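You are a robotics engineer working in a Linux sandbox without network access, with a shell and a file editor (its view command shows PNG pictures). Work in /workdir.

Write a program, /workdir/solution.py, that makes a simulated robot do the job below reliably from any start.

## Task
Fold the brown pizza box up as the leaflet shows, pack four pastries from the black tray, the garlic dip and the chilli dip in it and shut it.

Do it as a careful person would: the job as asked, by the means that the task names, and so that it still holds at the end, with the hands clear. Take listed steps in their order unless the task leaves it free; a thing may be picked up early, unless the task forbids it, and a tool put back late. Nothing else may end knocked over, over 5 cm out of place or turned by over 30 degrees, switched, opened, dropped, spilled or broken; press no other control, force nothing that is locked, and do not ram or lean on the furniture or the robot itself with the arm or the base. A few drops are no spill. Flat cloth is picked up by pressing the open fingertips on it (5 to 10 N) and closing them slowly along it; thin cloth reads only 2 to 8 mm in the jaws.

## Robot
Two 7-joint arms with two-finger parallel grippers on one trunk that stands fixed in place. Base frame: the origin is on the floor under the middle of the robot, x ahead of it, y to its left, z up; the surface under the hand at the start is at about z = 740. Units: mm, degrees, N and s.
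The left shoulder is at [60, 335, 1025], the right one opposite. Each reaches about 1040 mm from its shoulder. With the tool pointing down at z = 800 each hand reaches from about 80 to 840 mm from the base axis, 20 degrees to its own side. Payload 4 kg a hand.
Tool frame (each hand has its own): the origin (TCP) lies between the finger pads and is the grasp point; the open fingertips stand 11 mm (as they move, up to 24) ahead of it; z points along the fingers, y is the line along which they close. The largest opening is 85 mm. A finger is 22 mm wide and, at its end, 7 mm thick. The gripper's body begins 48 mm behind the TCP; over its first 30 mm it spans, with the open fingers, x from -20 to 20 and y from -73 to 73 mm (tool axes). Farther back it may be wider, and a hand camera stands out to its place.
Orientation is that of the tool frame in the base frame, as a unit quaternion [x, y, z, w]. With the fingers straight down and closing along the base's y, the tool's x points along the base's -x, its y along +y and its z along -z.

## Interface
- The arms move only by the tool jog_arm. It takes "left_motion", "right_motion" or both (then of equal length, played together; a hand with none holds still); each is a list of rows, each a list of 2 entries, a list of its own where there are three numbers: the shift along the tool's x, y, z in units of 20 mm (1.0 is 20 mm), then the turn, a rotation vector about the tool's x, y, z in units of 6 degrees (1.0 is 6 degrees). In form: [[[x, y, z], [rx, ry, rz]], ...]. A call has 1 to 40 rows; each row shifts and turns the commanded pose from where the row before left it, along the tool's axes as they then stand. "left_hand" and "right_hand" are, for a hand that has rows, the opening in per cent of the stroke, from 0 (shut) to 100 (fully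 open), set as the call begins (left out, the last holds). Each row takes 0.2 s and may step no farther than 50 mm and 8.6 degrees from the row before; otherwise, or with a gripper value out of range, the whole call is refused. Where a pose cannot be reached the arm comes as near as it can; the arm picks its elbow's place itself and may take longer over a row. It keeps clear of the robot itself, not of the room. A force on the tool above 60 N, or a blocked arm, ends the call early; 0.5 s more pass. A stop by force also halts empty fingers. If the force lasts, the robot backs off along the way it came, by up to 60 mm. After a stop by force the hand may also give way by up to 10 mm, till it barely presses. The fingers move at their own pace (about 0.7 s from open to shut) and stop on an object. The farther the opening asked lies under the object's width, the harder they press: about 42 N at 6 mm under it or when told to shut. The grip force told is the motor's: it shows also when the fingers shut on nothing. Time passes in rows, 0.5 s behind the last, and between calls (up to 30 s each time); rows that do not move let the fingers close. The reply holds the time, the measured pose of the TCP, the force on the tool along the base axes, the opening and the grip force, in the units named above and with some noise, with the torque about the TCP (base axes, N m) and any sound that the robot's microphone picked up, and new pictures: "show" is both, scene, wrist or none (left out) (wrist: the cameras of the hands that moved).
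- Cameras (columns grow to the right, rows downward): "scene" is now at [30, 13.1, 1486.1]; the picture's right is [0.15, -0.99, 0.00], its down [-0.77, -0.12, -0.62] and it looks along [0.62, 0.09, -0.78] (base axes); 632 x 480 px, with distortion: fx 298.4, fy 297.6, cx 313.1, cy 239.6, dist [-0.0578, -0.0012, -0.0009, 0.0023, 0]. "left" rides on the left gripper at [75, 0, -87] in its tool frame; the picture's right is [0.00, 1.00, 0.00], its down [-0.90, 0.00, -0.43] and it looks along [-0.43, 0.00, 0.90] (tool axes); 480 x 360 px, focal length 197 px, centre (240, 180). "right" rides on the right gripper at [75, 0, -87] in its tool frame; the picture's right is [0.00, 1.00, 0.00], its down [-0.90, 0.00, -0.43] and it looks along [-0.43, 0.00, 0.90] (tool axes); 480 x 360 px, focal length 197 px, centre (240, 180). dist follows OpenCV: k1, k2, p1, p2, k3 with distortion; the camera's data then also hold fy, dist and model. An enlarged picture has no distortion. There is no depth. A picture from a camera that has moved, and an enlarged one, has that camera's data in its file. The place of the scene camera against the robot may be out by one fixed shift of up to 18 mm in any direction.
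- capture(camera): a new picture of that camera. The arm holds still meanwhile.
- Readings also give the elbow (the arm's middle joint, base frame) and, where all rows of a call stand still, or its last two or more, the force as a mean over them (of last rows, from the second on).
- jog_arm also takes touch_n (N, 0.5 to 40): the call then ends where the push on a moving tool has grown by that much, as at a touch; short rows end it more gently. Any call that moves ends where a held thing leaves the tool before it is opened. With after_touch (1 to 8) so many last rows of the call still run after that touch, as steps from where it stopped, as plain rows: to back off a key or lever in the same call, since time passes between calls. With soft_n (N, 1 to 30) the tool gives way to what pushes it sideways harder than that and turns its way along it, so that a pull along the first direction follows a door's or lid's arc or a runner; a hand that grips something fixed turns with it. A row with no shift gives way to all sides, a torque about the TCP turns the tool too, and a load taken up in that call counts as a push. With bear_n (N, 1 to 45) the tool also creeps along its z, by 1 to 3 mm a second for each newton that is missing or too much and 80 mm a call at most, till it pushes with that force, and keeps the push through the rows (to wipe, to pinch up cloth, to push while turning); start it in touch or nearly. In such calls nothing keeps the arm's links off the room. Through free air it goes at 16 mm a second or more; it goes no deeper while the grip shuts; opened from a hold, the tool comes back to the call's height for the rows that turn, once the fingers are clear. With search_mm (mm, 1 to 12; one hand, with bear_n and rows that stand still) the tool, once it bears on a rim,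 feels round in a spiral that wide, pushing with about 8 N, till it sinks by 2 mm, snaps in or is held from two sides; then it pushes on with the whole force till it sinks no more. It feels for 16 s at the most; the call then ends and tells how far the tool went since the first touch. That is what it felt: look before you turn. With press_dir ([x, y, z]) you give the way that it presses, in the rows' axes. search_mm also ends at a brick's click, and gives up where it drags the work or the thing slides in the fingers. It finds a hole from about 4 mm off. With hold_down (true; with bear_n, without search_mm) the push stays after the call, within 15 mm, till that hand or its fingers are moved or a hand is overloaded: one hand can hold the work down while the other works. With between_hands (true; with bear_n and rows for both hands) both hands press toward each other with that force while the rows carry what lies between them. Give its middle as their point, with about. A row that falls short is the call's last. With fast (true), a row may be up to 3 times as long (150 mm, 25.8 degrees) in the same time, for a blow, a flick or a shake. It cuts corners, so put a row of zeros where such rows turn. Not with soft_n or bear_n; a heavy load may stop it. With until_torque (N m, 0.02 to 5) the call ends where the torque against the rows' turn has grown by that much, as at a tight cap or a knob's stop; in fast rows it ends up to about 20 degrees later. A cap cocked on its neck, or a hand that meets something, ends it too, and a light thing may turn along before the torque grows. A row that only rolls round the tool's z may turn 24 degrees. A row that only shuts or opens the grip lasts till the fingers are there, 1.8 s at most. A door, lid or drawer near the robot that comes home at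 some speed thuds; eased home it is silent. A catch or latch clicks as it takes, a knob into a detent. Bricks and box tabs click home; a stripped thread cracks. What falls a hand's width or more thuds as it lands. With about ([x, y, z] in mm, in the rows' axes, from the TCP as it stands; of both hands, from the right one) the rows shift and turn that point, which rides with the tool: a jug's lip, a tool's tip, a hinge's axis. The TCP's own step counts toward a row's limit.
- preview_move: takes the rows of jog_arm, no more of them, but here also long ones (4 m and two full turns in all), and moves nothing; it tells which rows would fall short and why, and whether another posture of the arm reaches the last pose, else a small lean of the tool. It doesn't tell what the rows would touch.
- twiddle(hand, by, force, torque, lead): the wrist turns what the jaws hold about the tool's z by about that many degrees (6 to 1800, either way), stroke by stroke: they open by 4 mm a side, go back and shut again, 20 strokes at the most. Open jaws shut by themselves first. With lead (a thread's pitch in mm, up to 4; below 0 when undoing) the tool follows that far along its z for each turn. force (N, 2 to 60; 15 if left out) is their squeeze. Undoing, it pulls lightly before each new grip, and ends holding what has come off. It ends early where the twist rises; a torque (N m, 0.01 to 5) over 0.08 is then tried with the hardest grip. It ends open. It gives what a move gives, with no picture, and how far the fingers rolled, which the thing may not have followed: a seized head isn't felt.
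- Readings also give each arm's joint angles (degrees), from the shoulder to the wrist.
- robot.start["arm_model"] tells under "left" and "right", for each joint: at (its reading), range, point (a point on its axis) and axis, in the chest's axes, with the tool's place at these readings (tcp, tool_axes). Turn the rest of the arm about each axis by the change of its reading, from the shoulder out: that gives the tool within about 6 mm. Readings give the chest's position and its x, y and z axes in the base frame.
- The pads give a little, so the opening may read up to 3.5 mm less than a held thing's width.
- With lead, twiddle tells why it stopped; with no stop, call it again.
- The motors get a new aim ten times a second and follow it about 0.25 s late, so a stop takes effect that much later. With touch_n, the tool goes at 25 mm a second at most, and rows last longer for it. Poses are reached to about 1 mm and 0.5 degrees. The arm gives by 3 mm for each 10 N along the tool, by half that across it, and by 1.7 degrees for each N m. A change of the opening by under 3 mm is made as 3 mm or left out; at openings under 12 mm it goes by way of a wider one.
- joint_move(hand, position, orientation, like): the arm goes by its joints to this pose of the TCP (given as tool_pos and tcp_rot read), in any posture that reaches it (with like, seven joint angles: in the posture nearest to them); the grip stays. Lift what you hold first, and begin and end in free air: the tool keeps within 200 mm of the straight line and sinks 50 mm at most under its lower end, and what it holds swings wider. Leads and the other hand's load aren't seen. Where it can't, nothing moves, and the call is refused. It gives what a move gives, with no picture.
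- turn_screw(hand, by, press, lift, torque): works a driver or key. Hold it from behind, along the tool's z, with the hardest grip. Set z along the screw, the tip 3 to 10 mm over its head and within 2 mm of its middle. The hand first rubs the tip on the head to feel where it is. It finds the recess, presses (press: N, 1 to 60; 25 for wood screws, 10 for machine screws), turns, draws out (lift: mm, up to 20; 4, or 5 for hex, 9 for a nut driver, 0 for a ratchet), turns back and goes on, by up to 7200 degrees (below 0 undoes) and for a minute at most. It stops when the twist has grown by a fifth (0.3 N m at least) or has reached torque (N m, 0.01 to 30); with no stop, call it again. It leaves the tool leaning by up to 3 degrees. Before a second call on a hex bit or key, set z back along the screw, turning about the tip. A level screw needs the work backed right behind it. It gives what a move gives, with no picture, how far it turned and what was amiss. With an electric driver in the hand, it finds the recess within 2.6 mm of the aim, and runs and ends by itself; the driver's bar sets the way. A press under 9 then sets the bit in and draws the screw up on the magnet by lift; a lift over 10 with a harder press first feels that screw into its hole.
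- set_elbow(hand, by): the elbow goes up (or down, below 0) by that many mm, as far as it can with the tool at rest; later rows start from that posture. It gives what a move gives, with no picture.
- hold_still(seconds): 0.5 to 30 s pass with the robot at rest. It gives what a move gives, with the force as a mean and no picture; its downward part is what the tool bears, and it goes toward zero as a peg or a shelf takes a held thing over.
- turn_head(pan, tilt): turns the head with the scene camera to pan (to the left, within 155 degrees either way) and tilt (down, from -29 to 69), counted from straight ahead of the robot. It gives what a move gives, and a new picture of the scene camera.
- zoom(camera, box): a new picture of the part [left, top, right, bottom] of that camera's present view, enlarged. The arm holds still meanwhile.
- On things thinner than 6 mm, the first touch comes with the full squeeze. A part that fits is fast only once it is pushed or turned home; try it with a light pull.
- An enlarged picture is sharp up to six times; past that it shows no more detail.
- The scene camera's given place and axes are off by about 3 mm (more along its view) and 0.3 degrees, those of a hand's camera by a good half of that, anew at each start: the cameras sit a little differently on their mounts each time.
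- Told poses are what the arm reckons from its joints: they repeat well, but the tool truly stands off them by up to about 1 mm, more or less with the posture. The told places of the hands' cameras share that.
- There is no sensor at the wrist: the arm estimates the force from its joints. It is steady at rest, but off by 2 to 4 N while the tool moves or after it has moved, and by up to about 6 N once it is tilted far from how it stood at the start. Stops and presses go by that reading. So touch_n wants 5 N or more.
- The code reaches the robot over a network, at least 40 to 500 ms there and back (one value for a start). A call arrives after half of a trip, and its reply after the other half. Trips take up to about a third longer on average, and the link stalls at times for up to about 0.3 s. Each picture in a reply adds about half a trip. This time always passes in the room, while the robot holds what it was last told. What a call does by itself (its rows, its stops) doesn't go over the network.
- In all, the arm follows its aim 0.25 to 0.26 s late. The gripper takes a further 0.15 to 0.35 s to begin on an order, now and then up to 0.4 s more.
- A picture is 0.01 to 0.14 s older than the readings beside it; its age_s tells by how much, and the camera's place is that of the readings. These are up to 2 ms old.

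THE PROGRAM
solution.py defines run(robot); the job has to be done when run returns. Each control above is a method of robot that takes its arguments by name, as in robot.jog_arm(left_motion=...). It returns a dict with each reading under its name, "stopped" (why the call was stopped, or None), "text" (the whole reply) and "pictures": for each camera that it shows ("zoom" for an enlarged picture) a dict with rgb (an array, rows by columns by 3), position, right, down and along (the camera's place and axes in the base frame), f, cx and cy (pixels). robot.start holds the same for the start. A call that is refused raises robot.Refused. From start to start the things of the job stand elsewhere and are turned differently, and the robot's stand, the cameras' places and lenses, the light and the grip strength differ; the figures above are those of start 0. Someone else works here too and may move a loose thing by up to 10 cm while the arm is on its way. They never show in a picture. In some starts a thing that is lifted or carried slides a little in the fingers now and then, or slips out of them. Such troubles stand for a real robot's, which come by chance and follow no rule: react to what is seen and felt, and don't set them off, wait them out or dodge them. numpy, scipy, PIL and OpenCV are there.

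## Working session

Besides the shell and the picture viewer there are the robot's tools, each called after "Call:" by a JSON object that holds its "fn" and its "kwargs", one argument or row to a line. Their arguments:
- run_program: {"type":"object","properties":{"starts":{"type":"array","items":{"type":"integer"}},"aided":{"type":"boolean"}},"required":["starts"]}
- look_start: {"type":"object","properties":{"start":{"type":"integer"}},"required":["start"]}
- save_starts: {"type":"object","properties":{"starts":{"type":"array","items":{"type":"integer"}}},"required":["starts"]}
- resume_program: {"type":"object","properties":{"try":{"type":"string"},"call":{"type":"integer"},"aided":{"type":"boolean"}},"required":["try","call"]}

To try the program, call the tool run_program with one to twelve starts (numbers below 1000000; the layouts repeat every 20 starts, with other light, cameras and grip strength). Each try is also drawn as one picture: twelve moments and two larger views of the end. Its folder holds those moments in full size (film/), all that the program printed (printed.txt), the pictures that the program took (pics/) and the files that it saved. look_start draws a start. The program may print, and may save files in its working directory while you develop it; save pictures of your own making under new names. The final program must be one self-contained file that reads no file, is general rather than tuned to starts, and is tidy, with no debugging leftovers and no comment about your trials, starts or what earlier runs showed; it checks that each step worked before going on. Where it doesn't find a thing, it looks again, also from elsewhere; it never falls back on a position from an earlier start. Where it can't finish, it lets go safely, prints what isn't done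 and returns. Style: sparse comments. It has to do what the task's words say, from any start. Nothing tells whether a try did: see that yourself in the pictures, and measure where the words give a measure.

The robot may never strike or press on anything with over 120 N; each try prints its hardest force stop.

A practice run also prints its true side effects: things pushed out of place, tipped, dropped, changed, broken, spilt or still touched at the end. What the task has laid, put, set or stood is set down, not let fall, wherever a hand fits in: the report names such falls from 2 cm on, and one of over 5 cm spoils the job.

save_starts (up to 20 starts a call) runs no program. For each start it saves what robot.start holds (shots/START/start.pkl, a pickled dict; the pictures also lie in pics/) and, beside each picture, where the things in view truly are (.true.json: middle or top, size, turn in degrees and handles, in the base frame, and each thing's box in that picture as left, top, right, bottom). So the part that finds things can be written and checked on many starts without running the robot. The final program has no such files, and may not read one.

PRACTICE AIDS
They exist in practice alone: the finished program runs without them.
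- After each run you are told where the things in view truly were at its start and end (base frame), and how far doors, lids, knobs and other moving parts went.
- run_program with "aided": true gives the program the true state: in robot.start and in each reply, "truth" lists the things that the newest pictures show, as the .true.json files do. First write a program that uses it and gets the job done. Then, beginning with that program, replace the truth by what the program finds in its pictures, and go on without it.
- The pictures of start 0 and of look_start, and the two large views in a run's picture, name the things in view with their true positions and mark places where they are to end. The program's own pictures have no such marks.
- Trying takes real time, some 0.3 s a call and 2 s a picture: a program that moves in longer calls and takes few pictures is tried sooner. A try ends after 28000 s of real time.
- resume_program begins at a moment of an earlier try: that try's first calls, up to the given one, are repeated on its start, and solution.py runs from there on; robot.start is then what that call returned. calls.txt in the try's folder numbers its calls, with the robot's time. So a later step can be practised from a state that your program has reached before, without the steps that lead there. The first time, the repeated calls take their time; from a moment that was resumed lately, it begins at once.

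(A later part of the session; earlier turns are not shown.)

View /tmp/a.png

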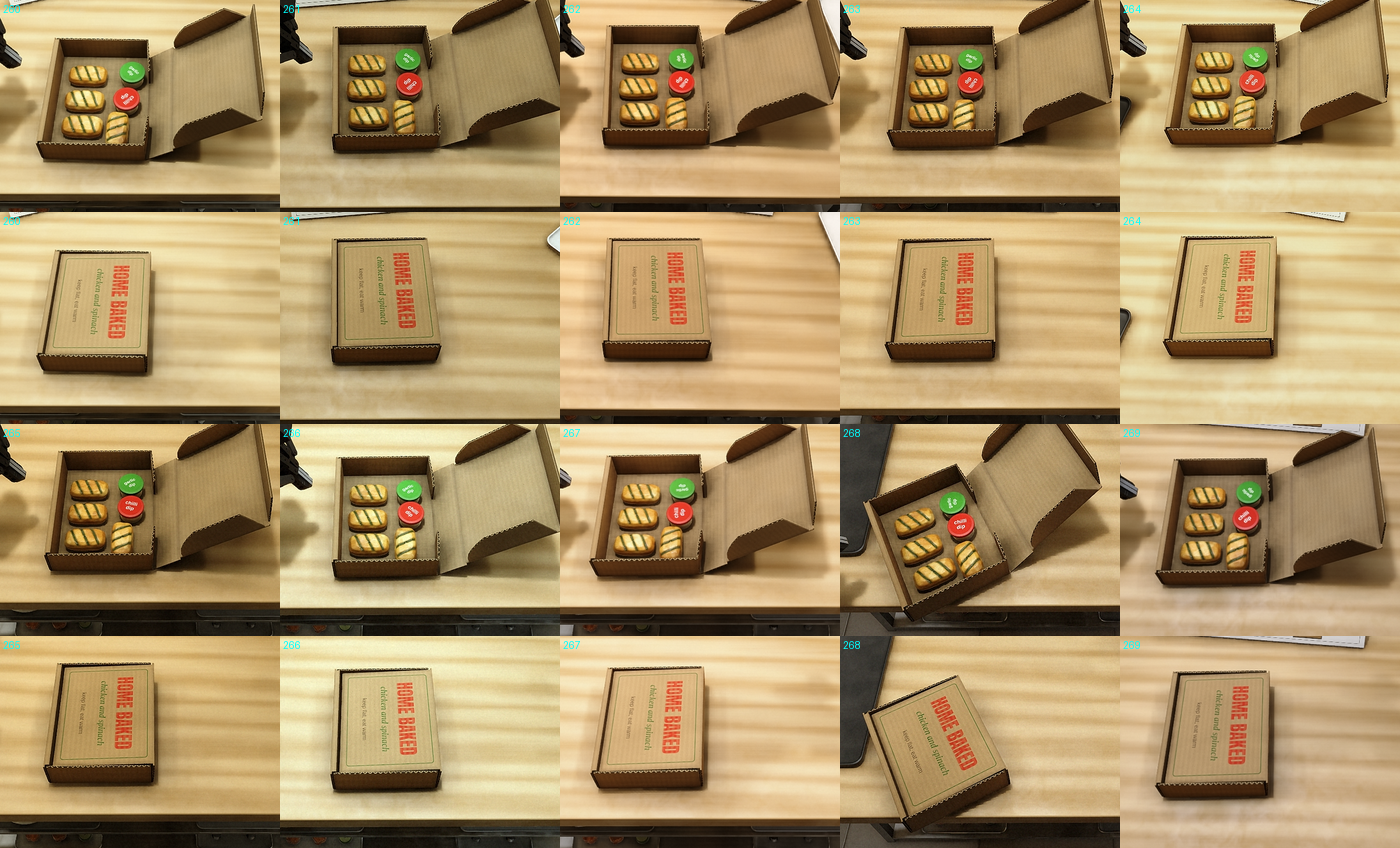

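Call:
{"fn": "run_program", "kwargs": {
  "starts": [270,271,272,273,274,275,276,277,278,279],
  "aided": false
}}

```text
start 270: the program ran to its end; ended at 847 s after 379 calls; force stops 0; side effects: none; picture: runs/095_start270/film.png
truly, at the start (base frame, mm): brown pizza box middle [476.0, 63.0, 741.0], turned -176.0 degrees; pastry middle [526.0, 404.0, 755.0], turned -58.0 degrees; brown pizza box inside top [476.0, 62.0, 743.0], turned -176.0 degrees; pastry middle [584.0, 439.0, 755.0], turned -55.0 degrees; pastry middle [468.0, 369.0, 755.0], turned -61.0 degrees; pastry middle [410.0, 333.0, 755.0], turned -64.0 degrees; garlic dip middle [479.0, -394.0, 756.0], turned 71.0 degrees; chilli dip middle [564.0, -424.0, 756.0], turned 71.0 degrees; brown pizza box lid middle [492.0, -145.0, 741.0], turned to 0.0 degrees (shut 90.0, open 0.0); brown pizza box left lid wing middle [609.0, -140.0, 741.0], turned to 0.0 degrees (shut 90.0, open 0.0); brown pizza box back wall middle [484.0, -44.0, 741.0], turned to -0.0 degrees (shut 90.0, open 0.0); brown pizza box left back ear middle [611.0, -33.0, 741.0], turned to 0.0 degrees (shut 90.0, open 0.0); brown pizza box inner wall middle [464.0, 227.0, 741.0], turned to -0.0 degrees (shut 90.0, open 0.0); brown pizza box lid flap middle [499.0, -242.0, 741.0], turned to 0.0 degrees (shut 90.0, open 0.0); brown pizza box wall top middle [466.0, 199.0, 741.0], turned to -0.0 degrees (shut 90.0, open 0.0); black tray middle [497.0, 386.0, 745.0], turned -59.0 degrees
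truly, at the end (base frame, mm): brown pizza box middle [483.0, 55.0, 741.0], turned -179.0 degrees; pastry middle [429.0, 22.0, 754.0], turned 0.0 degrees; brown pizza box inside top [483.0, 53.0, 743.0], turned -179.0 degrees; pastry middle [429.0, 80.0, 754.0], turned -90.0 degrees; pastry middle [480.0, 83.0, 754.0], turned -89.0 degrees; pastry middle [532.0, 80.0, 754.0], turned 89.0 degrees; white tray middle [521.0, -409.0, 745.0], turned 71.0 degrees; brown pizza box wall top middle [482.0, 133.0, 793.0], turned to 82.7 degrees (shut 90.0, open 0.0); brown pizza box front wall middle [482.0, 136.0, 767.0], turned to 89.5 degrees (shut 90.0, open 0.0); brown pizza box inner wall middle [482.0, 129.0, 768.0], turned to 96.5 degrees (shut 90.0, open 0.0); brown pizza box lid flap middle [482.0, 126.0, 765.0], turned to 87.7 degrees (shut 90.0, open 0.0); black tray middle [497.0, 386.0, 745.0], turned -59.0 degrees; brown pizza box lid middle [483.0, 50.0, 789.0], turned to 92.5 degrees (shut 90.0, open 0.0); brown pizza box right lid wing middle [389.0, 50.0, 770.0], turned to 97.7 degrees (shut 90.0, open 0.0); brown pizza box left lid wing middle [578.0, 53.0, 770.0], turned to 96.6 degrees (shut 90.0, open 0.0); brown pizza box right side middle [382.0, 53.0, 767.0], turned to 89.5 degrees (shut 90.0, open 0.0)
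truly, parts that move: brown pizza box lid turns from 90 (shut) to 0 (open) degrees: 0 at the start, -0.8 to 92.5 on the way, 92.5 at the end; brown pizza box left lid wing turns from 90 (shut) to 0 (open) degrees: 0 at the start, 0 to 163.2 on the way, 96.6 at the end; brown pizza box back wall turns from 90 (shut) to 0 (open) degrees: -0 at the start, -0 to 90.7 on the way, 90 at the end; brown pizza box left back ear turns from 90 (shut) to 0 (open) degrees: 0 at the start, -67.8 to 146.9 on the way, 89.6 at the end; brown pizza box inner wall turns from 90 (shut) to 0 (open) degrees: -0 at the start, -0 to 110.1 on the way, 96.5 at the end; brown pizza box lid flap turns from 90 (shut) to 0 (open) degrees: 0 at the start, -0.1 to 117.9 on the way, 87.7 at the end; brown pizza box wall top turns from 90 (shut) to 0 (open) degrees: -0 at the start, -0.1 to 94.1 on the way, 82.7 at the end; brown pizza box right lid wing turns from 90 (shut) to 0 (open) degrees: 0 at the start, 0 to 164.7 on the way, 97.7 at the end
The box is folded, packed and shut.

start 271: the program ran to its end; ended at 861 s after 380 calls; force stops 0; side effects: none; picture: runs/095_start271/film.png
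truly, at the start (base frame, mm): brown pizza box middle [572.0, -33.0, 741.0], turned -180.0 degrees; pastry middle [529.0, 268.0, 755.0], turned -83.0 degrees; brown pizza box inside top [572.0, -35.0, 743.0], turned -180.0 degrees; pastry middle [729.0, 308.0, 755.0], turned -74.0 degrees; pastry middle [595.0, 281.0, 755.0], turned -80.0 degrees; pastry middle [662.0, 295.0, 755.0], turned -77.0 degrees; garlic dip middle [500.0, -458.0, 756.0], turned 68.0 degrees; chilli dip middle [584.0, -491.0, 756.0], turned 68.0 degrees; brown pizza box right lid wing middle [457.0, -246.0, 741.0], turned to 0.0 degrees (shut 90.0, open 0.0); brown pizza box lid middle [574.0, -242.0, 741.0], turned to 0.0 degrees (shut 90.0, open 0.0); brown pizza box right back ear middle [446.0, -141.0, 741.0], turned to 0.0 degrees (shut 90.0, open 0.0); brown pizza box back wall middle [573.0, -140.0, 741.0], turned to -0.0 degrees (shut 90.0, open 0.0); brown pizza box lid flap middle [575.0, -340.0, 741.0], turned to 0.0 degrees (shut 90.0, open 0.0); brown pizza box right front ear middle [444.0, 74.0, 741.0], turned to -0.0 degrees (shut 90.0, open 0.0); brown pizza box inner wall middle [571.0, 132.0, 741.0], turned to -0.0 degrees (shut 90.0, open 0.0); brown pizza box right side middle [445.0, -34.0, 741.0], turned to 0.0 degrees (shut 90.0, open 0.0)
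truly, at the end (base frame, mm): brown pizza box middle [553.0, -35.0, 741.0], turned -179.0 degrees; pastry middle [500.0, -70.0, 754.0], turned 1.0 degrees; brown pizza box inside top [553.0, -37.0, 743.0], turned -179.0 degrees; pastry middle [502.0, -12.0, 754.0], turned -90.0 degrees; pastry middle [552.0, -8.0, 754.0], turned -90.0 degrees; pastry middle [605.0, -9.0, 754.0], turned -90.0 degrees; white tray middle [542.0, -474.0, 745.0], turned 68.0 degrees; brown pizza box wall top middle [552.0, 43.0, 793.0], turned to 86.3 degrees (shut 90.0, open 0.0); brown pizza box front wall middle [552.0, 46.0, 767.0], turned to 89.4 degrees (shut 90.0, open 0.0); brown pizza box inner wall middle [552.0, 39.0, 768.0], turned to 92.9 degrees (shut 90.0, open 0.0); brown pizza box lid flap middle [552.0, 36.0, 767.0], turned to 89.1 degrees (shut 90.0, open 0.0); black tray middle [629.0, 288.0, 745.0], turned -78.0 degrees; brown pizza box lid middle [553.0, -40.0, 791.0], turned to 91.2 degrees (shut 90.0, open 0.0); brown pizza box left lid wing middle [648.0, -36.0, 771.0], turned to 97.2 degrees (shut 90.0, open 0.0); brown pizza box right lid wing middle [459.0, -39.0, 771.0], turned to 96.5 degrees (shut 90.0, open 0.0); brown pizza box left side middle [655.0, -34.0, 767.0], turned to 89.3 degrees (shut 90.0, open 0.0)
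truly, parts that move: brown pizza box right lid wing turns from 90 (shut) to 0 (open) degrees: 0 at the start, 0 to 163 on the way, 96.5 at the end; brown pizza box lid turns from 90 (shut) to 0 (open) degrees: 0 at the start, -1.3 to 91.2 on the way, 91.2 at the end; brown pizza box right back ear turns from 90 (shut) to 0 (open) degrees: 0 at the start, -61.9 to 145.7 on the way, 89.8 at the end; brown pizza box back wall turns from 90 (shut) to 0 (open) degrees: -0 at the start, -0 to 90.6 on the way, 90.3 at the end; brown pizza box lid flap turns from 90 (shut) to 0 (open) degrees: 0 at the start, 0 to 117.6 on the way, 89.1 at the end; brown pizza box right front ear turns from 90 (shut) to 0 (open) degrees: -0 at the start, -62 to 146.4 on the way, 89.6 at the end; brown pizza box inner wall turns from 90 (shut) to 0 (open) degrees: -0 at the start, -0 to 109.2 on the way, 92.9 at the end; brown pizza box right side turns from 90 (shut) to 0 (open) degrees: 0 at the start, 0 to 155.7 on the way, 89.1 at the end
The box is folded, packed and shut.

start 272: the program ran to its end; ended at 901 s after 383 calls; force stops 0; side effects: none; picture: runs/095_start272/film.png
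truly, at the start (base frame, mm): brown pizza box middle [496.0, 86.0, 741.0], turned 179.0 degrees; pastry middle [584.0, 374.0, 755.0], turned 37.0 degrees; brown pizza box inside top [496.0, 84.0, 743.0], turned 179.0 degrees; pastry middle [448.0, 526.0, 755.0], turned 46.0 degrees; pastry middle [493.0, 475.0, 755.0], turned 43.0 degrees; pastry middle [539.0, 425.0, 755.0], turned 40.0 degrees; garlic dip middle [502.0, -336.0, 756.0], turned 24.0 degrees; chilli dip middle [539.0, -418.0, 756.0], turned 24.0 degrees; brown pizza box lid middle [493.0, -123.0, 741.0], turned to 0.0 degrees (shut 90.0, open 0.0); black tray middle [516.0, 450.0, 745.0], turned 42.0 degrees; brown pizza box right lid wing middle [376.0, -125.0, 741.0], turned to 0.0 degrees (shut 90.0, open 0.0); brown pizza box back wall middle [495.0, -21.0, 741.0], turned to -0.0 degrees (shut 90.0, open 0.0); brown pizza box right back ear middle [368.0, -19.0, 741.0], turned to 0.0 degrees (shut 90.0, open 0.0); brown pizza box lid flap middle [491.0, -221.0, 741.0], turned to 0.0 degrees (shut 90.0, open 0.0); brown pizza box inner wall middle [499.0, 250.0, 741.0], turned to -0.0 degrees (shut 90.0, open 0.0); brown pizza box left lid wing middle [610.0, -128.0, 741.0], turned to 0.0 degrees (shut 90.0, open 0.0)
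truly, at the end (base frame, mm): brown pizza box middle [500.0, 105.0, 741.0], turned 180.0 degrees; pastry middle [445.0, 69.0, 754.0], turned 1.0 degrees; brown pizza box inside top [500.0, 103.0, 743.0], turned 180.0 degrees; pastry middle [446.0, 132.0, 754.0], turned 91.0 degrees; pastry middle [498.0, 132.0, 754.0], turned 91.0 degrees; pastry middle [548.0, 131.0, 754.0], turned 91.0 degrees; brown pizza box wall top middle [500.0, 183.0, 793.0], turned to 85.7 degrees (shut 90.0, open 0.0); white tray middle [520.0, -377.0, 745.0], turned 24.0 degrees; brown pizza box front wall middle [500.0, 186.0, 767.0], turned to 89.4 degrees (shut 90.0, open 0.0); brown pizza box inner wall middle [500.0, 179.0, 768.0], turned to 93.4 degrees (shut 90.0, open 0.0); brown pizza box lid flap middle [500.0, 175.0, 765.0], turned to 86.9 degrees (shut 90.0, open 0.0); black tray middle [516.0, 450.0, 745.0], turned 41.0 degrees; brown pizza box lid middle [500.0, 99.0, 789.0], turned to 93.1 degrees (shut 90.0, open 0.0); brown pizza box left lid wing middle [594.0, 101.0, 770.0], turned to 97.8 degrees (shut 90.0, open 0.0); brown pizza box right lid wing middle [404.0, 101.0, 770.0], turned to 95.6 degrees (shut 90.0, open 0.0); brown pizza box right side middle [398.0, 105.0, 767.0], turned to 89.5 degrees (shut 90.0, open 0.0)
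truly, parts that move: brown pizza box lid turns from 90 (shut) to 0 (open) degrees: 0 at the start, -0.8 to 93.1 on the way, 93.1 at the end; brown pizza box right lid wing turns from 90 (shut) to 0 (open) degrees: 0 at the start, 0 to 161.2 on the way, 95.6 at the end; brown pizza box back wall turns from 90 (shut) to 0 (open) degrees: -0 at the start, -0 to 90.5 on the way, 89.2 at the end; brown pizza box right back ear turns from 90 (shut) to 0 (open) degrees: 0 at the start, -53.5 to 145.5 on the way, 89.6 at the end; brown pizza box lid flap turns from 90 (shut) to 0 (open) degrees: 0 at the start, 0 to 114.2 on the way, 86.9 at the end; brown pizza box inner wall turns from 90 (shut) to 0 (open) degrees: -0 at the start, -0 to 109.2 on the way, 93.4 at the end; brown pizza box left lid wing turns from 90 (shut) to 0 (open) degrees: 0 at the start, -0.1 to 164.8 on the way, 97.8 at the end; brown pizza box left back ear turns from 90 (shut) to 0 (open) degrees: 0 at the start, -68.2 to 142.9 on the way, 89.6 at the end
The box is folded, packed and shut.

start 273: the program ran to its end; ended at 898 s after 384 calls; force stops 0; side effects: none; picture: runs/095_start273/film.png
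truly, at the start (base frame, mm): brown pizza box middle [447.0, -62.0, 741.0], turned 163.0 degrees; pastry middle [597.0, 275.0, 755.0], turned 93.0 degrees; brown pizza box inside top [446.0, -63.0, 743.0], turned 163.0 degrees; pastry middle [664.0, 282.0, 755.0], turned 90.0 degrees; pastry middle [461.0, 263.0, 755.0], turned 99.0 degrees; pastry middle [529.0, 269.0, 755.0], turned 96.0 degrees; garlic dip middle [526.0, -519.0, 756.0], turned -115.0 degrees; chilli dip middle [444.0, -482.0, 756.0], turned -115.0 degrees; black tray middle [563.0, 272.0, 745.0], turned 95.0 degrees; brown pizza box inner wall middle [496.0, 95.0, 741.0], turned to -0.0 degrees (shut 90.0, open 0.0); brown pizza box wall top middle [487.0, 68.0, 741.0], turned to -0.0 degrees (shut 90.0, open 0.0); brown pizza box front wall middle [479.0, 41.0, 741.0], turned to -0.0 degrees (shut 90.0, open 0.0); brown pizza box left front ear middle [600.0, 3.0, 741.0], turned to -0.0 degrees (shut 90.0, open 0.0); brown pizza box back wall middle [415.0, -164.0, 741.0], turned to -0.0 degrees (shut 90.0, open 0.0); brown pizza box right front ear middle [357.0, 79.0, 741.0], turned to -0.0 degrees (shut 90.0, open 0.0); brown pizza box lid middle [385.0, -262.0, 741.0], turned to -0.0 degrees (shut 90.0, open 0.0)
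truly, at the end (base frame, mm): brown pizza box middle [485.0, -38.0, 741.0], turned 180.0 degrees; pastry middle [431.0, -67.0, 754.0], turned 179.0 degrees; brown pizza box inside top [485.0, -39.0, 743.0], turned 180.0 degrees; pastry middle [432.0, -9.0, 754.0], turned 90.0 degrees; pastry middle [481.0, -10.0, 754.0], turned 89.0 degrees; pastry middle [536.0, -10.0, 754.0], turned 89.0 degrees; white tray middle [485.0, -500.0, 745.0], turned -115.0 degrees; brown pizza box wall top middle [485.0, 41.0, 793.0], turned to 83.9 degrees (shut 90.0, open 0.0); brown pizza box front wall middle [485.0, 44.0, 767.0], turned to 89.5 degrees (shut 90.0, open 0.0); brown pizza box inner wall middle [485.0, 37.0, 768.0], turned to 95.3 degrees (shut 90.0, open 0.0); brown pizza box lid flap middle [485.0, 32.0, 765.0], turned to 85.0 degrees (shut 90.0, open 0.0); black tray middle [563.0, 272.0, 745.0], turned 95.0 degrees; brown pizza box lid middle [485.0, -45.0, 789.0], turned to 94.8 degrees (shut 90.0, open 0.0); brown pizza box left side middle [586.0, -38.0, 767.0], turned to 89.7 degrees (shut 90.0, open 0.0); brown pizza box left lid wing middle [579.0, -42.0, 770.0], turned to 96.5 degrees (shut 90.0, open 0.0); brown pizza box right side middle [383.0, -38.0, 767.0], turned to 89.7 degrees (shut 90.0, open 0.0)
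truly, parts that move: brown pizza box inner wall turns from 90 (shut) to 0 (open) degrees: -0 at the start, -0 to 109.4 on the way, 95.3 at the end; brown pizza box wall top turns from 90 (shut) to 0 (open) degrees: -0 at the start, -0 to 96.1 on the way, 83.9 at the end; brown pizza box front wall turns from 90 (shut) to 0 (open) degrees: -0 at the start, -1.9 to 90.5 on the way, 89.5 at the end; brown pizza box left front ear turns from 90 (shut) to 0 (open) degrees: -0 at the start, -61.9 to 145.6 on the way, 89.6 at the end; brown pizza box back wall turns from 90 (shut) to 0 (open) degrees: -0 at the start, -0.4 to 91 on the way, 87.7 at the end; brown pizza box right front ear turns from 90 (shut) to 0 (open) degrees: -0 at the start, -63.6 to 144.7 on the way, 89.6 at the end; brown pizza box lid turns from 90 (shut) to 0 (open) degrees: -0 at the start, -0.7 to 94.8 on the way, 94.8 at the end; brown pizza box left back ear turns from 90 (shut) to 0 (open) degrees: 0 at the start, -61.9 to 151.7 on the way, 89.5 at the end
The box is folded, packed and shut.

start 274: the program ran to its end; ended at 886 s after 388 calls; force stops 0; side effects: none; picture: runs/095_start274/film.png
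truly, at the start (base frame, mm): brown pizza box middle [533.0, -49.0, 741.0], turned 174.0 degrees; pastry middle [421.0, 268.0, 755.0], turned -98.0 degrees; brown pizza box inside top [533.0, -51.0, 743.0], turned 174.0 degrees; pastry middle [556.0, 261.0, 755.0], turned -92.0 degrees; pastry middle [624.0, 258.0, 755.0], turned -89.0 degrees; pastry middle [489.0, 265.0, 755.0], turned -95.0 degrees; garlic dip middle [495.0, -494.0, 756.0], turned -39.0 degrees; chilli dip middle [438.0, -564.0, 756.0], turned -39.0 degrees; brown pizza box inner wall middle [551.0, 115.0, 741.0], turned to -0.0 degrees (shut 90.0, open 0.0); brown pizza box wall top middle [548.0, 86.0, 741.0], turned to -0.0 degrees (shut 90.0, open 0.0); brown pizza box front wall middle [545.0, 58.0, 741.0], turned to -0.0 degrees (shut 90.0, open 0.0); black tray middle [522.0, 263.0, 745.0], turned -93.0 degrees; brown pizza box right front ear middle [419.0, 72.0, 741.0], turned to -0.0 degrees (shut 90.0, open 0.0); brown pizza box left front ear middle [671.0, 44.0, 741.0], turned to -0.0 degrees (shut 90.0, open 0.0); brown pizza box back wall middle [522.0, -156.0, 741.0], turned to -0.0 degrees (shut 90.0, open 0.0); brown pizza box lid middle [510.0, -257.0, 741.0], turned to 0.0 degrees (shut 90.0, open 0.0)
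truly, at the end (base frame, mm): brown pizza box middle [483.0, -45.0, 741.0], turned 179.0 degrees; pastry middle [426.0, -74.0, 754.0], turned 180.0 degrees; brown pizza box inside top [483.0, -47.0, 743.0], turned 179.0 degrees; pastry middle [433.0, -18.0, 754.0], turned -91.0 degrees; pastry middle [480.0, -17.0, 754.0], turned -90.0 degrees; pastry middle [533.0, -18.0, 754.0], turned -90.0 degrees; brown pizza box wall top middle [484.0, 34.0, 793.0], turned to 89.0 degrees (shut 90.0, open 0.0); white tray middle [467.0, -529.0, 745.0], turned -39.0 degrees; brown pizza box front wall middle [484.0, 37.0, 767.0], turned to 89.4 degrees (shut 90.0, open 0.0); black tray middle [522.0, 263.0, 745.0], turned -93.0 degrees; brown pizza box inner wall middle [484.0, 30.0, 768.0], turned to 90.2 degrees (shut 90.0, open 0.0); brown pizza box lid flap middle [484.0, 26.0, 765.0], turned to 87.5 degrees (shut 90.0, open 0.0); brown pizza box lid middle [483.0, -50.0, 790.0], turned to 92.7 degrees (shut 90.0, open 0.0); brown pizza box left lid wing middle [578.0, -49.0, 770.0], turned to 96.7 degrees (shut 90.0, open 0.0); brown pizza box right lid wing middle [389.0, -47.0, 770.0], turned to 96.5 degrees (shut 90.0, open 0.0); brown pizza box left side middle [585.0, -46.0, 767.0], turned to 89.5 degrees (shut 90.0, open 0.0)
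truly, parts that move: brown pizza box inner wall turns from 90 (shut) to 0 (open) degrees: -0 at the start, -0 to 109.5 on the way, 90.2 at the end; brown pizza box wall top turns from 90 (shut) to 0 (open) degrees: -0 at the start, -0.1 to 96.7 on the way, 89 at the end; brown pizza box front wall turns from 90 (shut) to 0 (open) degrees: -0 at the start, -1.7 to 90.5 on the way, 89.4 at the end; brown pizza box right front ear turns from 90 (shut) to 0 (open) degrees: -0 at the start, -51.4 to 141.3 on the way, 89.6 at the end; brown pizza box left front ear turns from 90 (shut) to 0 (open) degrees: -0 at the start, -65.3 to 146.7 on the way, 89.6 at the end; brown pizza box back wall turns from 90 (shut) to 0 (open) degrees: -0 at the start, -0.5 to 90.9 on the way, 89.5 at the end; brown pizza box lid turns from 90 (shut) to 0 (open) degrees: 0 at the start, -1.3 to 92.7 on the way, 92.7 at the end; brown pizza box right side turns from 90 (shut) to 0 (open) degrees: 0 at the start, 0 to 152.6 on the way, 89.6 at the end
The box is folded, packed and shut.

start 275: the program ran to its end; ended at 904 s after 377 calls; force stops 0; side effects: none; picture: runs/095_start275/film.png
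truly, at the start (base frame, mm): brown pizza box middle [512.0, -27.0, 741.0], turned 177.0 degrees; pastry middle [474.0, 405.0, 755.0], turned 62.0 degrees; brown pizza box inside top [512.0, -29.0, 743.0], turned 177.0 degrees; pastry middle [589.0, 332.0, 755.0], turned 56.0 degrees; pastry middle [531.0, 369.0, 755.0], turned 59.0 degrees; pastry middle [646.0, 296.0, 755.0], turned 53.0 degrees; garlic dip middle [611.0, -423.0, 756.0], turned 48.0 degrees; chilli dip middle [678.0, -483.0, 756.0], turned 48.0 degrees; brown pizza box back wall middle [506.0, -134.0, 741.0], turned to -0.0 degrees (shut 90.0, open 0.0); brown pizza box lid middle [500.0, -236.0, 741.0], turned to 0.0 degrees (shut 90.0, open 0.0); brown pizza box left lid wing middle [616.0, -246.0, 741.0], turned to 0.0 degrees (shut 90.0, open 0.0); brown pizza box left back ear middle [633.0, -142.0, 741.0], turned to 0.0 degrees (shut 90.0, open 0.0); brown pizza box right lid wing middle [383.0, -232.0, 741.0], turned to 0.0 degrees (shut 90.0, open 0.0); brown pizza box right back ear middle [379.0, -126.0, 741.0], turned to 0.0 degrees (shut 90.0, open 0.0); brown pizza box lid flap middle [494.0, -334.0, 741.0], turned to 0.0 degrees (shut 90.0, open 0.0); brown pizza box left side middle [639.0, -35.0, 741.0], turned to 0.0 degrees (shut 90.0, open 0.0)
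truly, at the end (base frame, mm): brown pizza box middle [508.0, -25.0, 741.0], turned -178.0 degrees; pastry middle [454.0, -59.0, 754.0], turned 2.0 degrees; brown pizza box inside top [508.0, -27.0, 743.0], turned -178.0 degrees; pastry middle [457.0, -1.0, 754.0], turned 91.0 degrees; pastry middle [505.0, 4.0, 754.0], turned 91.0 degrees; pastry middle [557.0, 5.0, 754.0], turned 92.0 degrees; brown pizza box wall top middle [506.0, 53.0, 793.0], turned to 86.8 degrees (shut 90.0, open 0.0); brown pizza box front wall middle [506.0, 56.0, 767.0], turned to 89.4 degrees (shut 90.0, open 0.0); brown pizza box inner wall middle [506.0, 49.0, 768.0], turned to 92.4 degrees (shut 90.0, open 0.0); brown pizza box lid flap middle [506.0, 46.0, 765.0], turned to 87.7 degrees (shut 90.0, open 0.0); white tray middle [644.0, -453.0, 745.0], turned 48.0 degrees; black tray middle [560.0, 351.0, 745.0], turned 58.0 degrees; brown pizza box lid middle [508.0, -30.0, 789.0], turned to 92.5 degrees (shut 90.0, open 0.0); brown pizza box left lid wing middle [603.0, -25.0, 770.0], turned to 97.6 degrees (shut 90.0, open 0.0); brown pizza box right lid wing middle [414.0, -31.0, 770.0], turned to 97.0 degrees (shut 90.0, open 0.0); brown pizza box left side middle [610.0, -22.0, 767.0], turned to 89.5 degrees (shut 90.0, open 0.0)
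truly, parts that move: brown pizza box back wall turns from 90 (shut) to 0 (open) degrees: -0 at the start, -0 to 90.6 on the way, 90 at the end; brown pizza box lid turns from 90 (shut) to 0 (open) degrees: 0 at the start, -1.3 to 92.5 on the way, 92.5 at the end; brown pizza box left lid wing turns from 90 (shut) to 0 (open) degrees: 0 at the start, -0.2 to 164.4 on the way, 97.6 at the end; brown pizza box left back ear turns from 90 (shut) to 0 (open) degrees: 0 at the start, -68.1 to 148.8 on the way, 89.6 at the end; brown pizza box right lid wing turns from 90 (shut) to 0 (open) degrees: 0 at the start, 0 to 163.6 on the way, 97 at the end; brown pizza box right back ear turns from 90 (shut) to 0 (open) degrees: 0 at the start, -53 to 147.7 on the way, 89.6 at the end; brown pizza box lid flap turns from 90 (shut) to 0 (open) degrees: 0 at the start, 0 to 120.3 on the way, 87.7 at the end; brown pizza box left side turns from 90 (shut) to 0 (open) degrees: 0 at the start, 0 to 157.6 on the way, 89.5 at the end
The box is folded, packed and shut.

start 276: the program ran to its end; ended at 844 s after 381 calls; force stops 0; side effects: none; picture: runs/095_start276/film.png
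truly, at the start (base frame, mm): brown pizza box middle [566.0, 49.0, 741.0], turned 146.0 degrees; pastry middle [598.0, 335.0, 755.0], turned -103.0 degrees; brown pizza box inside top [565.0, 47.0, 743.0], turned 146.0 degrees; pastry middle [664.0, 319.0, 755.0], turned -100.0 degrees; pastry middle [532.0, 351.0, 755.0], turned -106.0 degrees; pastry middle [466.0, 367.0, 755.0], turned -109.0 degrees; garlic dip middle [638.0, -383.0, 756.0], turned 58.0 degrees; chilli dip middle [714.0, -431.0, 756.0], turned 58.0 degrees; brown pizza box left lid wing middle [542.0, -192.0, 741.0], turned to 0.0 degrees (shut 90.0, open 0.0); brown pizza box lid middle [448.0, -124.0, 741.0], turned to -0.0 degrees (shut 90.0, open 0.0); brown pizza box lid flap middle [393.0, -204.0, 741.0], turned to 0.0 degrees (shut 90.0, open 0.0); brown pizza box left back ear middle [611.0, -111.0, 741.0], turned to 0.0 degrees (shut 90.0, open 0.0); brown pizza box right front ear middle [522.0, 209.0, 741.0], turned to -0.0 degrees (shut 90.0, open 0.0); brown pizza box back wall middle [505.0, -40.0, 741.0], turned to -0.0 degrees (shut 90.0, open 0.0); black tray middle [565.0, 343.0, 745.0], turned -104.0 degrees; brown pizza box right side middle [461.0, 121.0, 741.0], turned to 0.0 degrees (shut 90.0, open 0.0)
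truly, at the end (base frame, mm): brown pizza box middle [555.0, 45.0, 741.0], turned -179.0 degrees; pastry middle [501.0, 12.0, 754.0], turned -179.0 degrees; brown pizza box inside top [555.0, 43.0, 743.0], turned -179.0 degrees; pastry middle [502.0, 71.0, 754.0], turned -90.0 degrees; pastry middle [554.0, 73.0, 754.0], turned -90.0 degrees; pastry middle [605.0, 73.0, 754.0], turned -89.0 degrees; brown pizza box wall top middle [554.0, 123.0, 793.0], turned to 85.6 degrees (shut 90.0, open 0.0); black tray middle [565.0, 343.0, 745.0], turned -104.0 degrees; brown pizza box front wall middle [554.0, 127.0, 767.0], turned to 89.4 degrees (shut 90.0, open 0.0); brown pizza box inner wall middle [554.0, 119.0, 768.0], turned to 93.6 degrees (shut 90.0, open 0.0); brown pizza box lid flap middle [554.0, 116.0, 766.0], turned to 88.3 degrees (shut 90.0, open 0.0); white tray middle [676.0, -407.0, 745.0], turned 58.0 degrees; brown pizza box lid middle [555.0, 40.0, 790.0], turned to 91.9 degrees (shut 90.0, open 0.0); brown pizza box left lid wing middle [650.0, 45.0, 770.0], turned to 97.3 degrees (shut 90.0, open 0.0); brown pizza box right lid wing middle [460.0, 40.0, 770.0], turned to 95.9 degrees (shut 90.0, open 0.0); brown pizza box right side middle [454.0, 42.0, 767.0], turned to 89.8 degrees (shut 90.0, open 0.0)
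truly, parts that move: brown pizza box left lid wing turns from 90 (shut) to 0 (open) degrees: 0 at the start, 0 to 164.4 on the way, 97.3 at the end; brown pizza box lid turns from 90 (shut) to 0 (open) degrees: -0 at the start, -0.8 to 91.9 on the way, 91.9 at the end; brown pizza box lid flap turns from 90 (shut) to 0 (open) degrees: 0 at the start, 0 to 119 on the way, 88.3 at the end; brown pizza box left back ear turns from 90 (shut) to 0 (open) degrees: 0 at the start, -39.1 to 145.7 on the way, 89.6 at the end; brown pizza box right front ear turns from 90 (shut) to 0 (open) degrees: -0 at the start, -65.8 to 148 on the way, 89.6 at the end; brown pizza box back wall turns from 90 (shut) to 0 (open) degrees: -0 at the start, -0 to 90.9 on the way, 90 at the end; brown pizza box right side turns from 90 (shut) to 0 (open) degrees: 0 at the start, 0 to 156.9 on the way, 89.8 at the end; brown pizza box right lid wing turns from 90 (shut) to 0 (open) degrees: 0 at the start, -0.1 to 161.8 on the way, 95.9 at the end
The box is folded, packed and shut.

start 277: the program ran to its end; ended at 949 s after 390 calls; force stops 0; side effects: none; picture: runs/095_start277/film.png
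truly, at the start (base frame, mm): brown pizza box middle [500.0, -62.0, 741.0], turned 155.0 degrees; pastry middle [540.0, 266.0, 755.0], turned -81.0 degrees; brown pizza box inside top [499.0, -64.0, 743.0], turned 155.0 degrees; pastry middle [738.0, 313.0, 755.0], turned -72.0 degrees; pastry middle [672.0, 297.0, 755.0], turned -75.0 degrees; pastry middle [606.0, 282.0, 755.0], turned -78.0 degrees; garlic dip middle [602.0, -491.0, 756.0], turned 109.0 degrees; chilli dip middle [687.0, -462.0, 756.0], turned 109.0 degrees; brown pizza box left lid wing middle [517.0, -304.0, 741.0], turned to 0.0 degrees (shut 90.0, open 0.0); brown pizza box lid middle [413.0, -252.0, 741.0], turned to -0.0 degrees (shut 90.0, open 0.0); brown pizza box back wall middle [455.0, -160.0, 741.0], turned to -0.0 degrees (shut 90.0, open 0.0); brown pizza box left back ear middle [571.0, -212.0, 741.0], turned to 0.0 degrees (shut 90.0, open 0.0); brown pizza box lid flap middle [372.0, -341.0, 741.0], turned to 0.0 degrees (shut 90.0, open 0.0); brown pizza box left side middle [616.0, -115.0, 741.0], turned to 0.0 degrees (shut 90.0, open 0.0); brown pizza box right lid wing middle [305.0, -206.0, 741.0], turned to 0.0 degrees (shut 90.0, open 0.0); brown pizza box right back ear middle [340.0, -106.0, 741.0], turned to 0.0 degrees (shut 90.0, open 0.0)
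truly, at the end (base frame, mm): brown pizza box middle [506.0, -65.0, 741.0], turned 179.0 degrees; pastry middle [450.0, -96.0, 754.0], turned -1.0 degrees; brown pizza box inside top [506.0, -67.0, 743.0], turned 179.0 degrees; pastry middle [455.0, -35.0, 754.0], turned -92.0 degrees; pastry middle [505.0, -36.0, 754.0], turned -91.0 degrees; pastry middle [557.0, -38.0, 754.0], turned -91.0 degrees; brown pizza box wall top middle [507.0, 13.0, 793.0], turned to 85.9 degrees (shut 90.0, open 0.0); brown pizza box front wall middle [507.0, 17.0, 767.0], turned to 89.4 degrees (shut 90.0, open 0.0); brown pizza box inner wall middle [507.0, 10.0, 768.0], turned to 93.3 degrees (shut 90.0, open 0.0); brown pizza box lid flap middle [507.0, 5.0, 765.0], turned to 85.0 degrees (shut 90.0, open 0.0); white tray middle [645.0, -477.0, 745.0], turned 109.0 degrees; brown pizza box lid middle [506.0, -72.0, 789.0], turned to 94.8 degrees (shut 90.0, open 0.0); black tray middle [639.0, 289.0, 745.0], turned -76.0 degrees; brown pizza box left side middle [608.0, -67.0, 767.0], turned to 89.9 degrees (shut 90.0, open 0.0); brown pizza box left lid wing middle [601.0, -71.0, 769.0], turned to 96.1 degrees (shut 90.0, open 0.0); brown pizza box right side middle [404.0, -64.0, 767.0], turned to 89.7 degrees (shut 90.0, open 0.0)
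truly, parts that move: brown pizza box left lid wing turns from 90 (shut) to 0 (open) degrees: 0 at the start, -0.4 to 162.2 on the way, 96.1 at the end; brown pizza box lid turns from 90 (shut) to 0 (open) degrees: -0 at the start, -1.8 to 94.8 on the way, 94.8 at the end; brown pizza box back wall turns from 90 (shut) to 0 (open) degrees: -0 at the start, -0 to 90.8 on the way, 87.7 at the end; brown pizza box left back ear turns from 90 (shut) to 0 (open) degrees: 0 at the start, -66.5 to 147.2 on the way, 89.5 at the end; brown pizza box lid flap turns from 90 (shut) to 0 (open) degrees: 0 at the start, 0 to 109.9 on the way, 85 at the end; brown pizza box left side turns from 90 (shut) to 0 (open) degrees: 0 at the start, 0 to 157.2 on the way, 89.9 at the end; brown pizza box right lid wing turns from 90 (shut) to 0 (open) degrees: 0 at the start, 0 to 163.1 on the way, 96.4 at the end; brown pizza box right back ear turns from 90 (shut) to 0 (open) degrees: 0 at the start, -62.2 to 147.2 on the way, 89.5 at the end
The box is folded, packed and shut.

start 278: the program ran to its end; ended at 799 s after 348 calls; force stops 0; side effects: none; picture: runs/095_start278/film.png
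truly, at the start (base frame, mm): brown pizza box middle [454.0, -78.0, 741.0], turned -5.0 degrees; pastry middle [417.0, 380.0, 755.0], turned 108.0 degrees; brown pizza box inside top [454.0, -76.0, 743.0], turned -5.0 degrees; pastry middle [615.0, 429.0, 755.0], turned 99.0 degrees; pastry middle [549.0, 412.0, 755.0], turned 102.0 degrees; pastry middle [483.0, 396.0, 755.0], turned 105.0 degrees; garlic dip middle [447.0, -390.0, 756.0], turned 115.0 degrees; chilli dip middle [529.0, -352.0, 756.0], turned 115.0 degrees; brown pizza box right front ear middle [570.0, -197.0, 741.0], turned to -0.0 degrees (shut 90.0, open 0.0); brown pizza box front wall middle [444.0, -185.0, 741.0], turned to -0.0 degrees (shut 90.0, open 0.0); brown pizza box right side middle [580.0, -90.0, 741.0], turned to 0.0 degrees (shut 90.0, open 0.0); brown pizza box wall top middle [441.0, -213.0, 741.0], turned to -0.0 degrees (shut 90.0, open 0.0); brown pizza box inner wall middle [438.0, -242.0, 741.0], turned to -0.0 degrees (shut 90.0, open 0.0); brown pizza box lid flap middle [482.0, 228.0, 741.0], turned to 0.0 degrees (shut 90.0, open 0.0); black tray middle [516.0, 404.0, 745.0], turned 104.0 degrees; brown pizza box right back ear middle [590.0, 17.0, 741.0], turned to 0.0 degrees (shut 90.0, open 0.0)
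truly, at the end (base frame, mm): brown pizza box middle [484.0, -71.0, 741.0], turned -2.0 degrees; pastry middle [649.0, 217.0, 751.0], turned 98.0 degrees; brown pizza box inside top [484.0, -70.0, 743.0], turned -2.0 degrees; pastry middle [430.0, -40.0, 754.0], turned 178.0 degrees; pastry middle [433.0, -99.0, 754.0], turned 88.0 degrees; pastry middle [662.0, 204.0, 774.0], turned 180.0 degrees; garlic dip middle [447.0, -390.0, 756.0], turned 115.0 degrees; chilli dip middle [529.0, -352.0, 756.0], turned 115.0 degrees; brown pizza box right lid wing middle [584.0, 100.0, 836.0], turned to 97.1 degrees (shut 90.0, open 0.0); brown pizza box lid flap middle [492.0, 173.0, 885.0], turned to 55.5 degrees (shut 90.0, open 0.0); white tray middle [488.0, -371.0, 745.0], turned 115.0 degrees; brown pizza box lid middle [490.0, 112.0, 818.0], turned to -0.6 degrees (shut 90.0, open 0.0); box leaflet middle [796.0, 43.0, 873.0], turned -84.0 degrees; brown pizza box right back ear middle [560.0, 7.0, 767.0], turned to 85.6 degrees (shut 90.0, open 0.0); brown pizza box back wall middle [487.0, 31.0, 757.0], turned to 37.1 degrees (shut 90.0, open 0.0); brown pizza box left lid wing middle [395.0, 106.0, 836.0], turned to 96.7 degrees (shut 90.0, open 0.0)
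truly, parts that move: brown pizza box right front ear turns from 90 (shut) to 0 (open) degrees: -0 at the start, -63.2 to 147.3 on the way, 89.6 at the end; brown pizza box front wall turns from 90 (shut) to 0 (open) degrees: -0 at the start, -1.1 to 90.6 on the way, 89.4 at the end; brown pizza box right side turns from 90 (shut) to 0 (open) degrees: 0 at the start, 0 to 156.1 on the way, 89.7 at the end; brown pizza box wall top turns from 90 (shut) to 0 (open) degrees: -0 at the start, -0.3 to 97.2 on the way, 87.3 at the end; brown pizza box inner wall turns from 90 (shut) to 0 (open) degrees: -0 at the start, -0 to 109.3 on the way, 91.9 at the end; brown pizza box lid flap turns from 90 (shut) to 0 (open) degrees: 0 at the start, 0 to 105.5 on the way, 55.5 at the end; brown pizza box right back ear turns from 90 (shut) to 0 (open) degrees: 0 at the start, -63.2 to 148 on the way, 85.6 at the end; brown pizza box back wall turns from 90 (shut) to 0 (open) degrees: -0 at the start, -0.1 to 91 on the way, 37.1 at the end
Could not pack a pastry: the pastry is not where it was seen. Not done: pack a pastry; pack a pastry; pack a garlic dip; pack a chilli dip; shut the lid.

start 279: the program ran to its end; ended at 917 s after 382 calls; force stops 0; side effects: none; picture: runs/095_start279/film.png
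truly, at the start (base frame, mm): brown pizza box middle [547.0, 7.0, 741.0], turned 164.0 degrees; pastry middle [432.0, 323.0, 755.0], turned -110.0 degrees; brown pizza box inside top [546.0, 5.0, 743.0], turned 164.0 degrees; pastry middle [497.0, 305.0, 755.0], turned -107.0 degrees; pastry middle [628.0, 269.0, 755.0], turned -101.0 degrees; pastry middle [563.0, 287.0, 755.0], turned -104.0 degrees; garlic dip middle [486.0, -518.0, 756.0], turned -164.0 degrees; chilli dip middle [461.0, -432.0, 756.0], turned -164.0 degrees; brown pizza box right lid wing middle [375.0, -164.0, 741.0], turned to 0.0 degrees (shut 90.0, open 0.0); brown pizza box lid middle [488.0, -194.0, 741.0], turned to 0.0 degrees (shut 90.0, open 0.0); brown pizza box right front ear middle [455.0, 146.0, 741.0], turned to -0.0 degrees (shut 90.0, open 0.0); brown pizza box back wall middle [517.0, -96.0, 741.0], turned to -0.0 degrees (shut 90.0, open 0.0); brown pizza box right back ear middle [395.0, -60.0, 741.0], turned to 0.0 degrees (shut 90.0, open 0.0); brown pizza box lid flap middle [460.0, -288.0, 741.0], turned to 0.0 degrees (shut 90.0, open 0.0); black tray middle [530.0, 296.0, 745.0], turned -105.0 degrees; brown pizza box right side middle [425.0, 43.0, 741.0], turned to 0.0 degrees (shut 90.0, open 0.0)
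truly, at the end (base frame, mm): brown pizza box middle [502.0, 16.0, 741.0], turned 180.0 degrees; pastry middle [445.0, -16.0, 754.0], turned 179.0 degrees; brown pizza box inside top [502.0, 14.0, 743.0], turned 180.0 degrees; pastry middle [449.0, 42.0, 754.0], turned -91.0 degrees; pastry middle [502.0, 43.0, 754.0], turned -92.0 degrees; pastry middle [552.0, 41.0, 754.0], turned -91.0 degrees; black tray middle [530.0, 296.0, 745.0], turned -105.0 degrees; brown pizza box wall top middle [503.0, 95.0, 793.0], turned to 87.0 degrees (shut 90.0, open 0.0); white tray middle [473.0, -475.0, 745.0], turned -164.0 degrees; brown pizza box front wall middle [503.0, 98.0, 767.0], turned to 89.4 degrees (shut 90.0, open 0.0); brown pizza box inner wall middle [503.0, 91.0, 768.0], turned to 92.1 degrees (shut 90.0, open 0.0); brown pizza box lid flap middle [503.0, 86.0, 769.0], turned to 86.5 degrees (shut 90.0, open 0.0); brown pizza box lid middle [502.0, 9.0, 791.0], turned to 93.2 degrees (shut 90.0, open 0.0); brown pizza box left lid wing middle [597.0, 11.0, 772.0], turned to 97.4 degrees (shut 90.0, open 0.0); brown pizza box left side middle [604.0, 16.0, 767.0], turned to 89.8 degrees (shut 90.0, open 0.0); brown pizza box right lid wing middle [407.0, 13.0, 772.0], turned to 96.6 degrees (shut 90.0, open 0.0)
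truly, parts that move: brown pizza box right lid wing turns from 90 (shut) to 0 (open) degrees: 0 at the start, 0 to 162.8 on the way, 96.6 at the end; brown pizza box lid turns from 90 (shut) to 0 (open) degrees: 0 at the start, -0.9 to 93.2 on the way, 93.2 at the end; brown pizza box right front ear turns from 90 (shut) to 0 (open) degrees: -0 at the start, -56.5 to 145.5 on the way, 89.6 at the end; brown pizza box back wall turns from 90 (shut) to 0 (open) degrees: -0 at the start, -0 to 90.8 on the way, 87.6 at the end; brown pizza box right back ear turns from 90 (shut) to 0 (open) degrees: 0 at the start, -56.4 to 148.4 on the way, 89.4 at the end; brown pizza box lid flap turns from 90 (shut) to 0 (open) degrees: 0 at the start, 0 to 117.9 on the way, 86.5 at the end; brown pizza box right side turns from 90 (shut) to 0 (open) degrees: 0 at the start, 0 to 154.1 on the way, 89.6 at the end; brown pizza box left lid wing turns from 90 (shut) to 0 (open) degrees: 0 at the start, 0 to 164.2 on the way, 97.4 at the end
The box is folded, packed and shut.
```

```bash
cd /workdir; ls runs/095_start278/pics | grep png | sort -n | tail -42 | tr '\n' ' '; echo; sed -n '285,348p' runs/095_start278/calls.txt | sed 's/ s / /; s/jog_arm/j/' | tr '\n' ';'; python3 - <<'EOF'
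import glob,subprocess
fs=sorted(glob.glob('/workdir/runs/095_start278/pics/*.png'),key=lambda f:int(f.split('/')[-1].split('_')[0]))
EOF
```

```text
291_zoom.png 293_zoom.png 301_zoom.png 302_zoom.png 303_zoom.png 304_zoom.png 306_left.png 309_left.png 311_left.png 314_zoom.png 316_left.png 318_left.png 324_zoom.png 325_right.png 326_zoom.png 328_left.png 332_left.png 334_left.png 336_zoom.png 338_left.png 343_left.png 344_zoom.png 345_left.png 348_left.png 351_left.png 353_zoom.png 355_left.png 360_left.png 361_zoom.png 362_left.png 365_left.png 367_left.png 371_left.png 377_zoom.png 379_left.png 380_left.png 384_zoom.png 386_left.png 388_left.png 392_zoom.png 394_left.png 395_left.png 
285 657.0 j;286 658.6 j;287 660.0 j;288 660.0 capture;289 667.1 j;290 667.2 zoom;291 671.7 j;292 671.7 capture;293 674.5 j;294 675.4 j;295 676.8 j;296 677.9 j;297 678.7 j;298 678.9 zoom;299 683.8 j;300 685.3 j;301 686.9 j;302 688.4 j;303 689.8 j;304 689.8 capture;305 697.1 j;306 697.1 zoom;307 701.7 j;308 701.8 capture;309 704.5 j;310 705.5 j;311 707.2 j;312 708.2 j;313 708.9 j;314 709.1 zoom;315 716.4 j;316 718.0 j;317 719.5 j;318 721.3 j;319 722.6 j;320 722.7 capture;321 727.0 j;322 728.1 hold_still;323 728.1 capture;324 730.0 j;325 731.5 j;326 733.2 j;327 734.2 j;328 736.9 j;329 737.0 zoom;330 742.2 j;331 747.0 j;332 752.2 j;333 755.0 j;334 755.7 j;335 758.5 j;336 758.5 zoom;337 763.7 j;338 768.5 j;339 773.5 j;340 776.4 j;341 777.2 j;342 780.0 j;343 780.0 zoom;344 785.2 j;345 789.8 j;346 795.1 j;347 798.5 j;348 799.3 j;
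```

```bash
cd /workdir; python3 mont.py 095_start278 4 360 361_zoom 362_left 365_left 367_left 371_left 377_zoom 379_left 380_left 384_zoom 386_left 388_left 395_left; grep -n "def let_go" -A22 src/c_robot.py; grep -n "def call" -A26 src/c_robot.py
```

```text
12
158:    def let_go(self):
159-        """Sets down what is held and draws both hands up and out."""
160-        for hand in sorted(HANDS, key=lambda hand: (hand in self.taken_at, self.read[hand + '_force'][2] > 15,
161-                                                     -norm(self.aim[hand][4:]))):
162-            if hand in self.taken_at:
163-                level = self.taken_at.pop(hand)[2]
164-                with contextlib.suppress(Trouble, self.robot.Refused):
165-                    self.rise(hand, min(0, level - self.aim[hand][2]), touch_n=7)
166-                with contextlib.suppress(Trouble, self.robot.Refused):
167-                    self.grip(hand, max(32, self.width(hand) + 8))
168-            with contextlib.suppress(Trouble, self.robot.Refused):
169-                if self.aim[hand][2] < TABLE + 150:
170-                    self.move(hand, drawn_back(self.aim[hand], 45), step=10)
171-                    above = shift(self.aim[hand], max(0, TABLE + 160 - self.aim[hand][2]) * Z)
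172-                    self.move(hand, within_reach(hand, above))
173-            self.sync(hand)
66:    def call(self, control, **arguments):
67-        reply = getattr(self.robot, control)(**arguments)
68-        self.read.update(reply)
69-        self.clicks += sum(line.count('click') for line in reply['text'].split('\n') if 'heard' in line)
70-        return reply
71-
72-    def measured(self, hand):
73-        R = Rotation.from_quat(self.read[hand + '_tcp_rot']).as_matrix()
74-        return posed(self.read[hand + '_tool_pos'], R, self.aim[hand][3])
75-
76-    def sync(self, hand):
77-        self.aim[hand] = self.measured(hand)
78-
79-    def width(self, hand):
80-        return self.read[hand + '_grip_width']
81-
82-    def force(self, hand):
83-        return norm(V(*self.read[hand + '_force']))
84-
85-    def lag(self, hand):
86-        return norm(self.measured(hand)[:3] - self.aim[hand][:3])
87-
88-    def squeeze(self, hand):
89-        return self.read[hand + '_finger_force']
90-
91-    def pressing(self, hand, tool, force):
92-        """The aim that makes the springy arm push with this force when the tool is held at this pose."""
```

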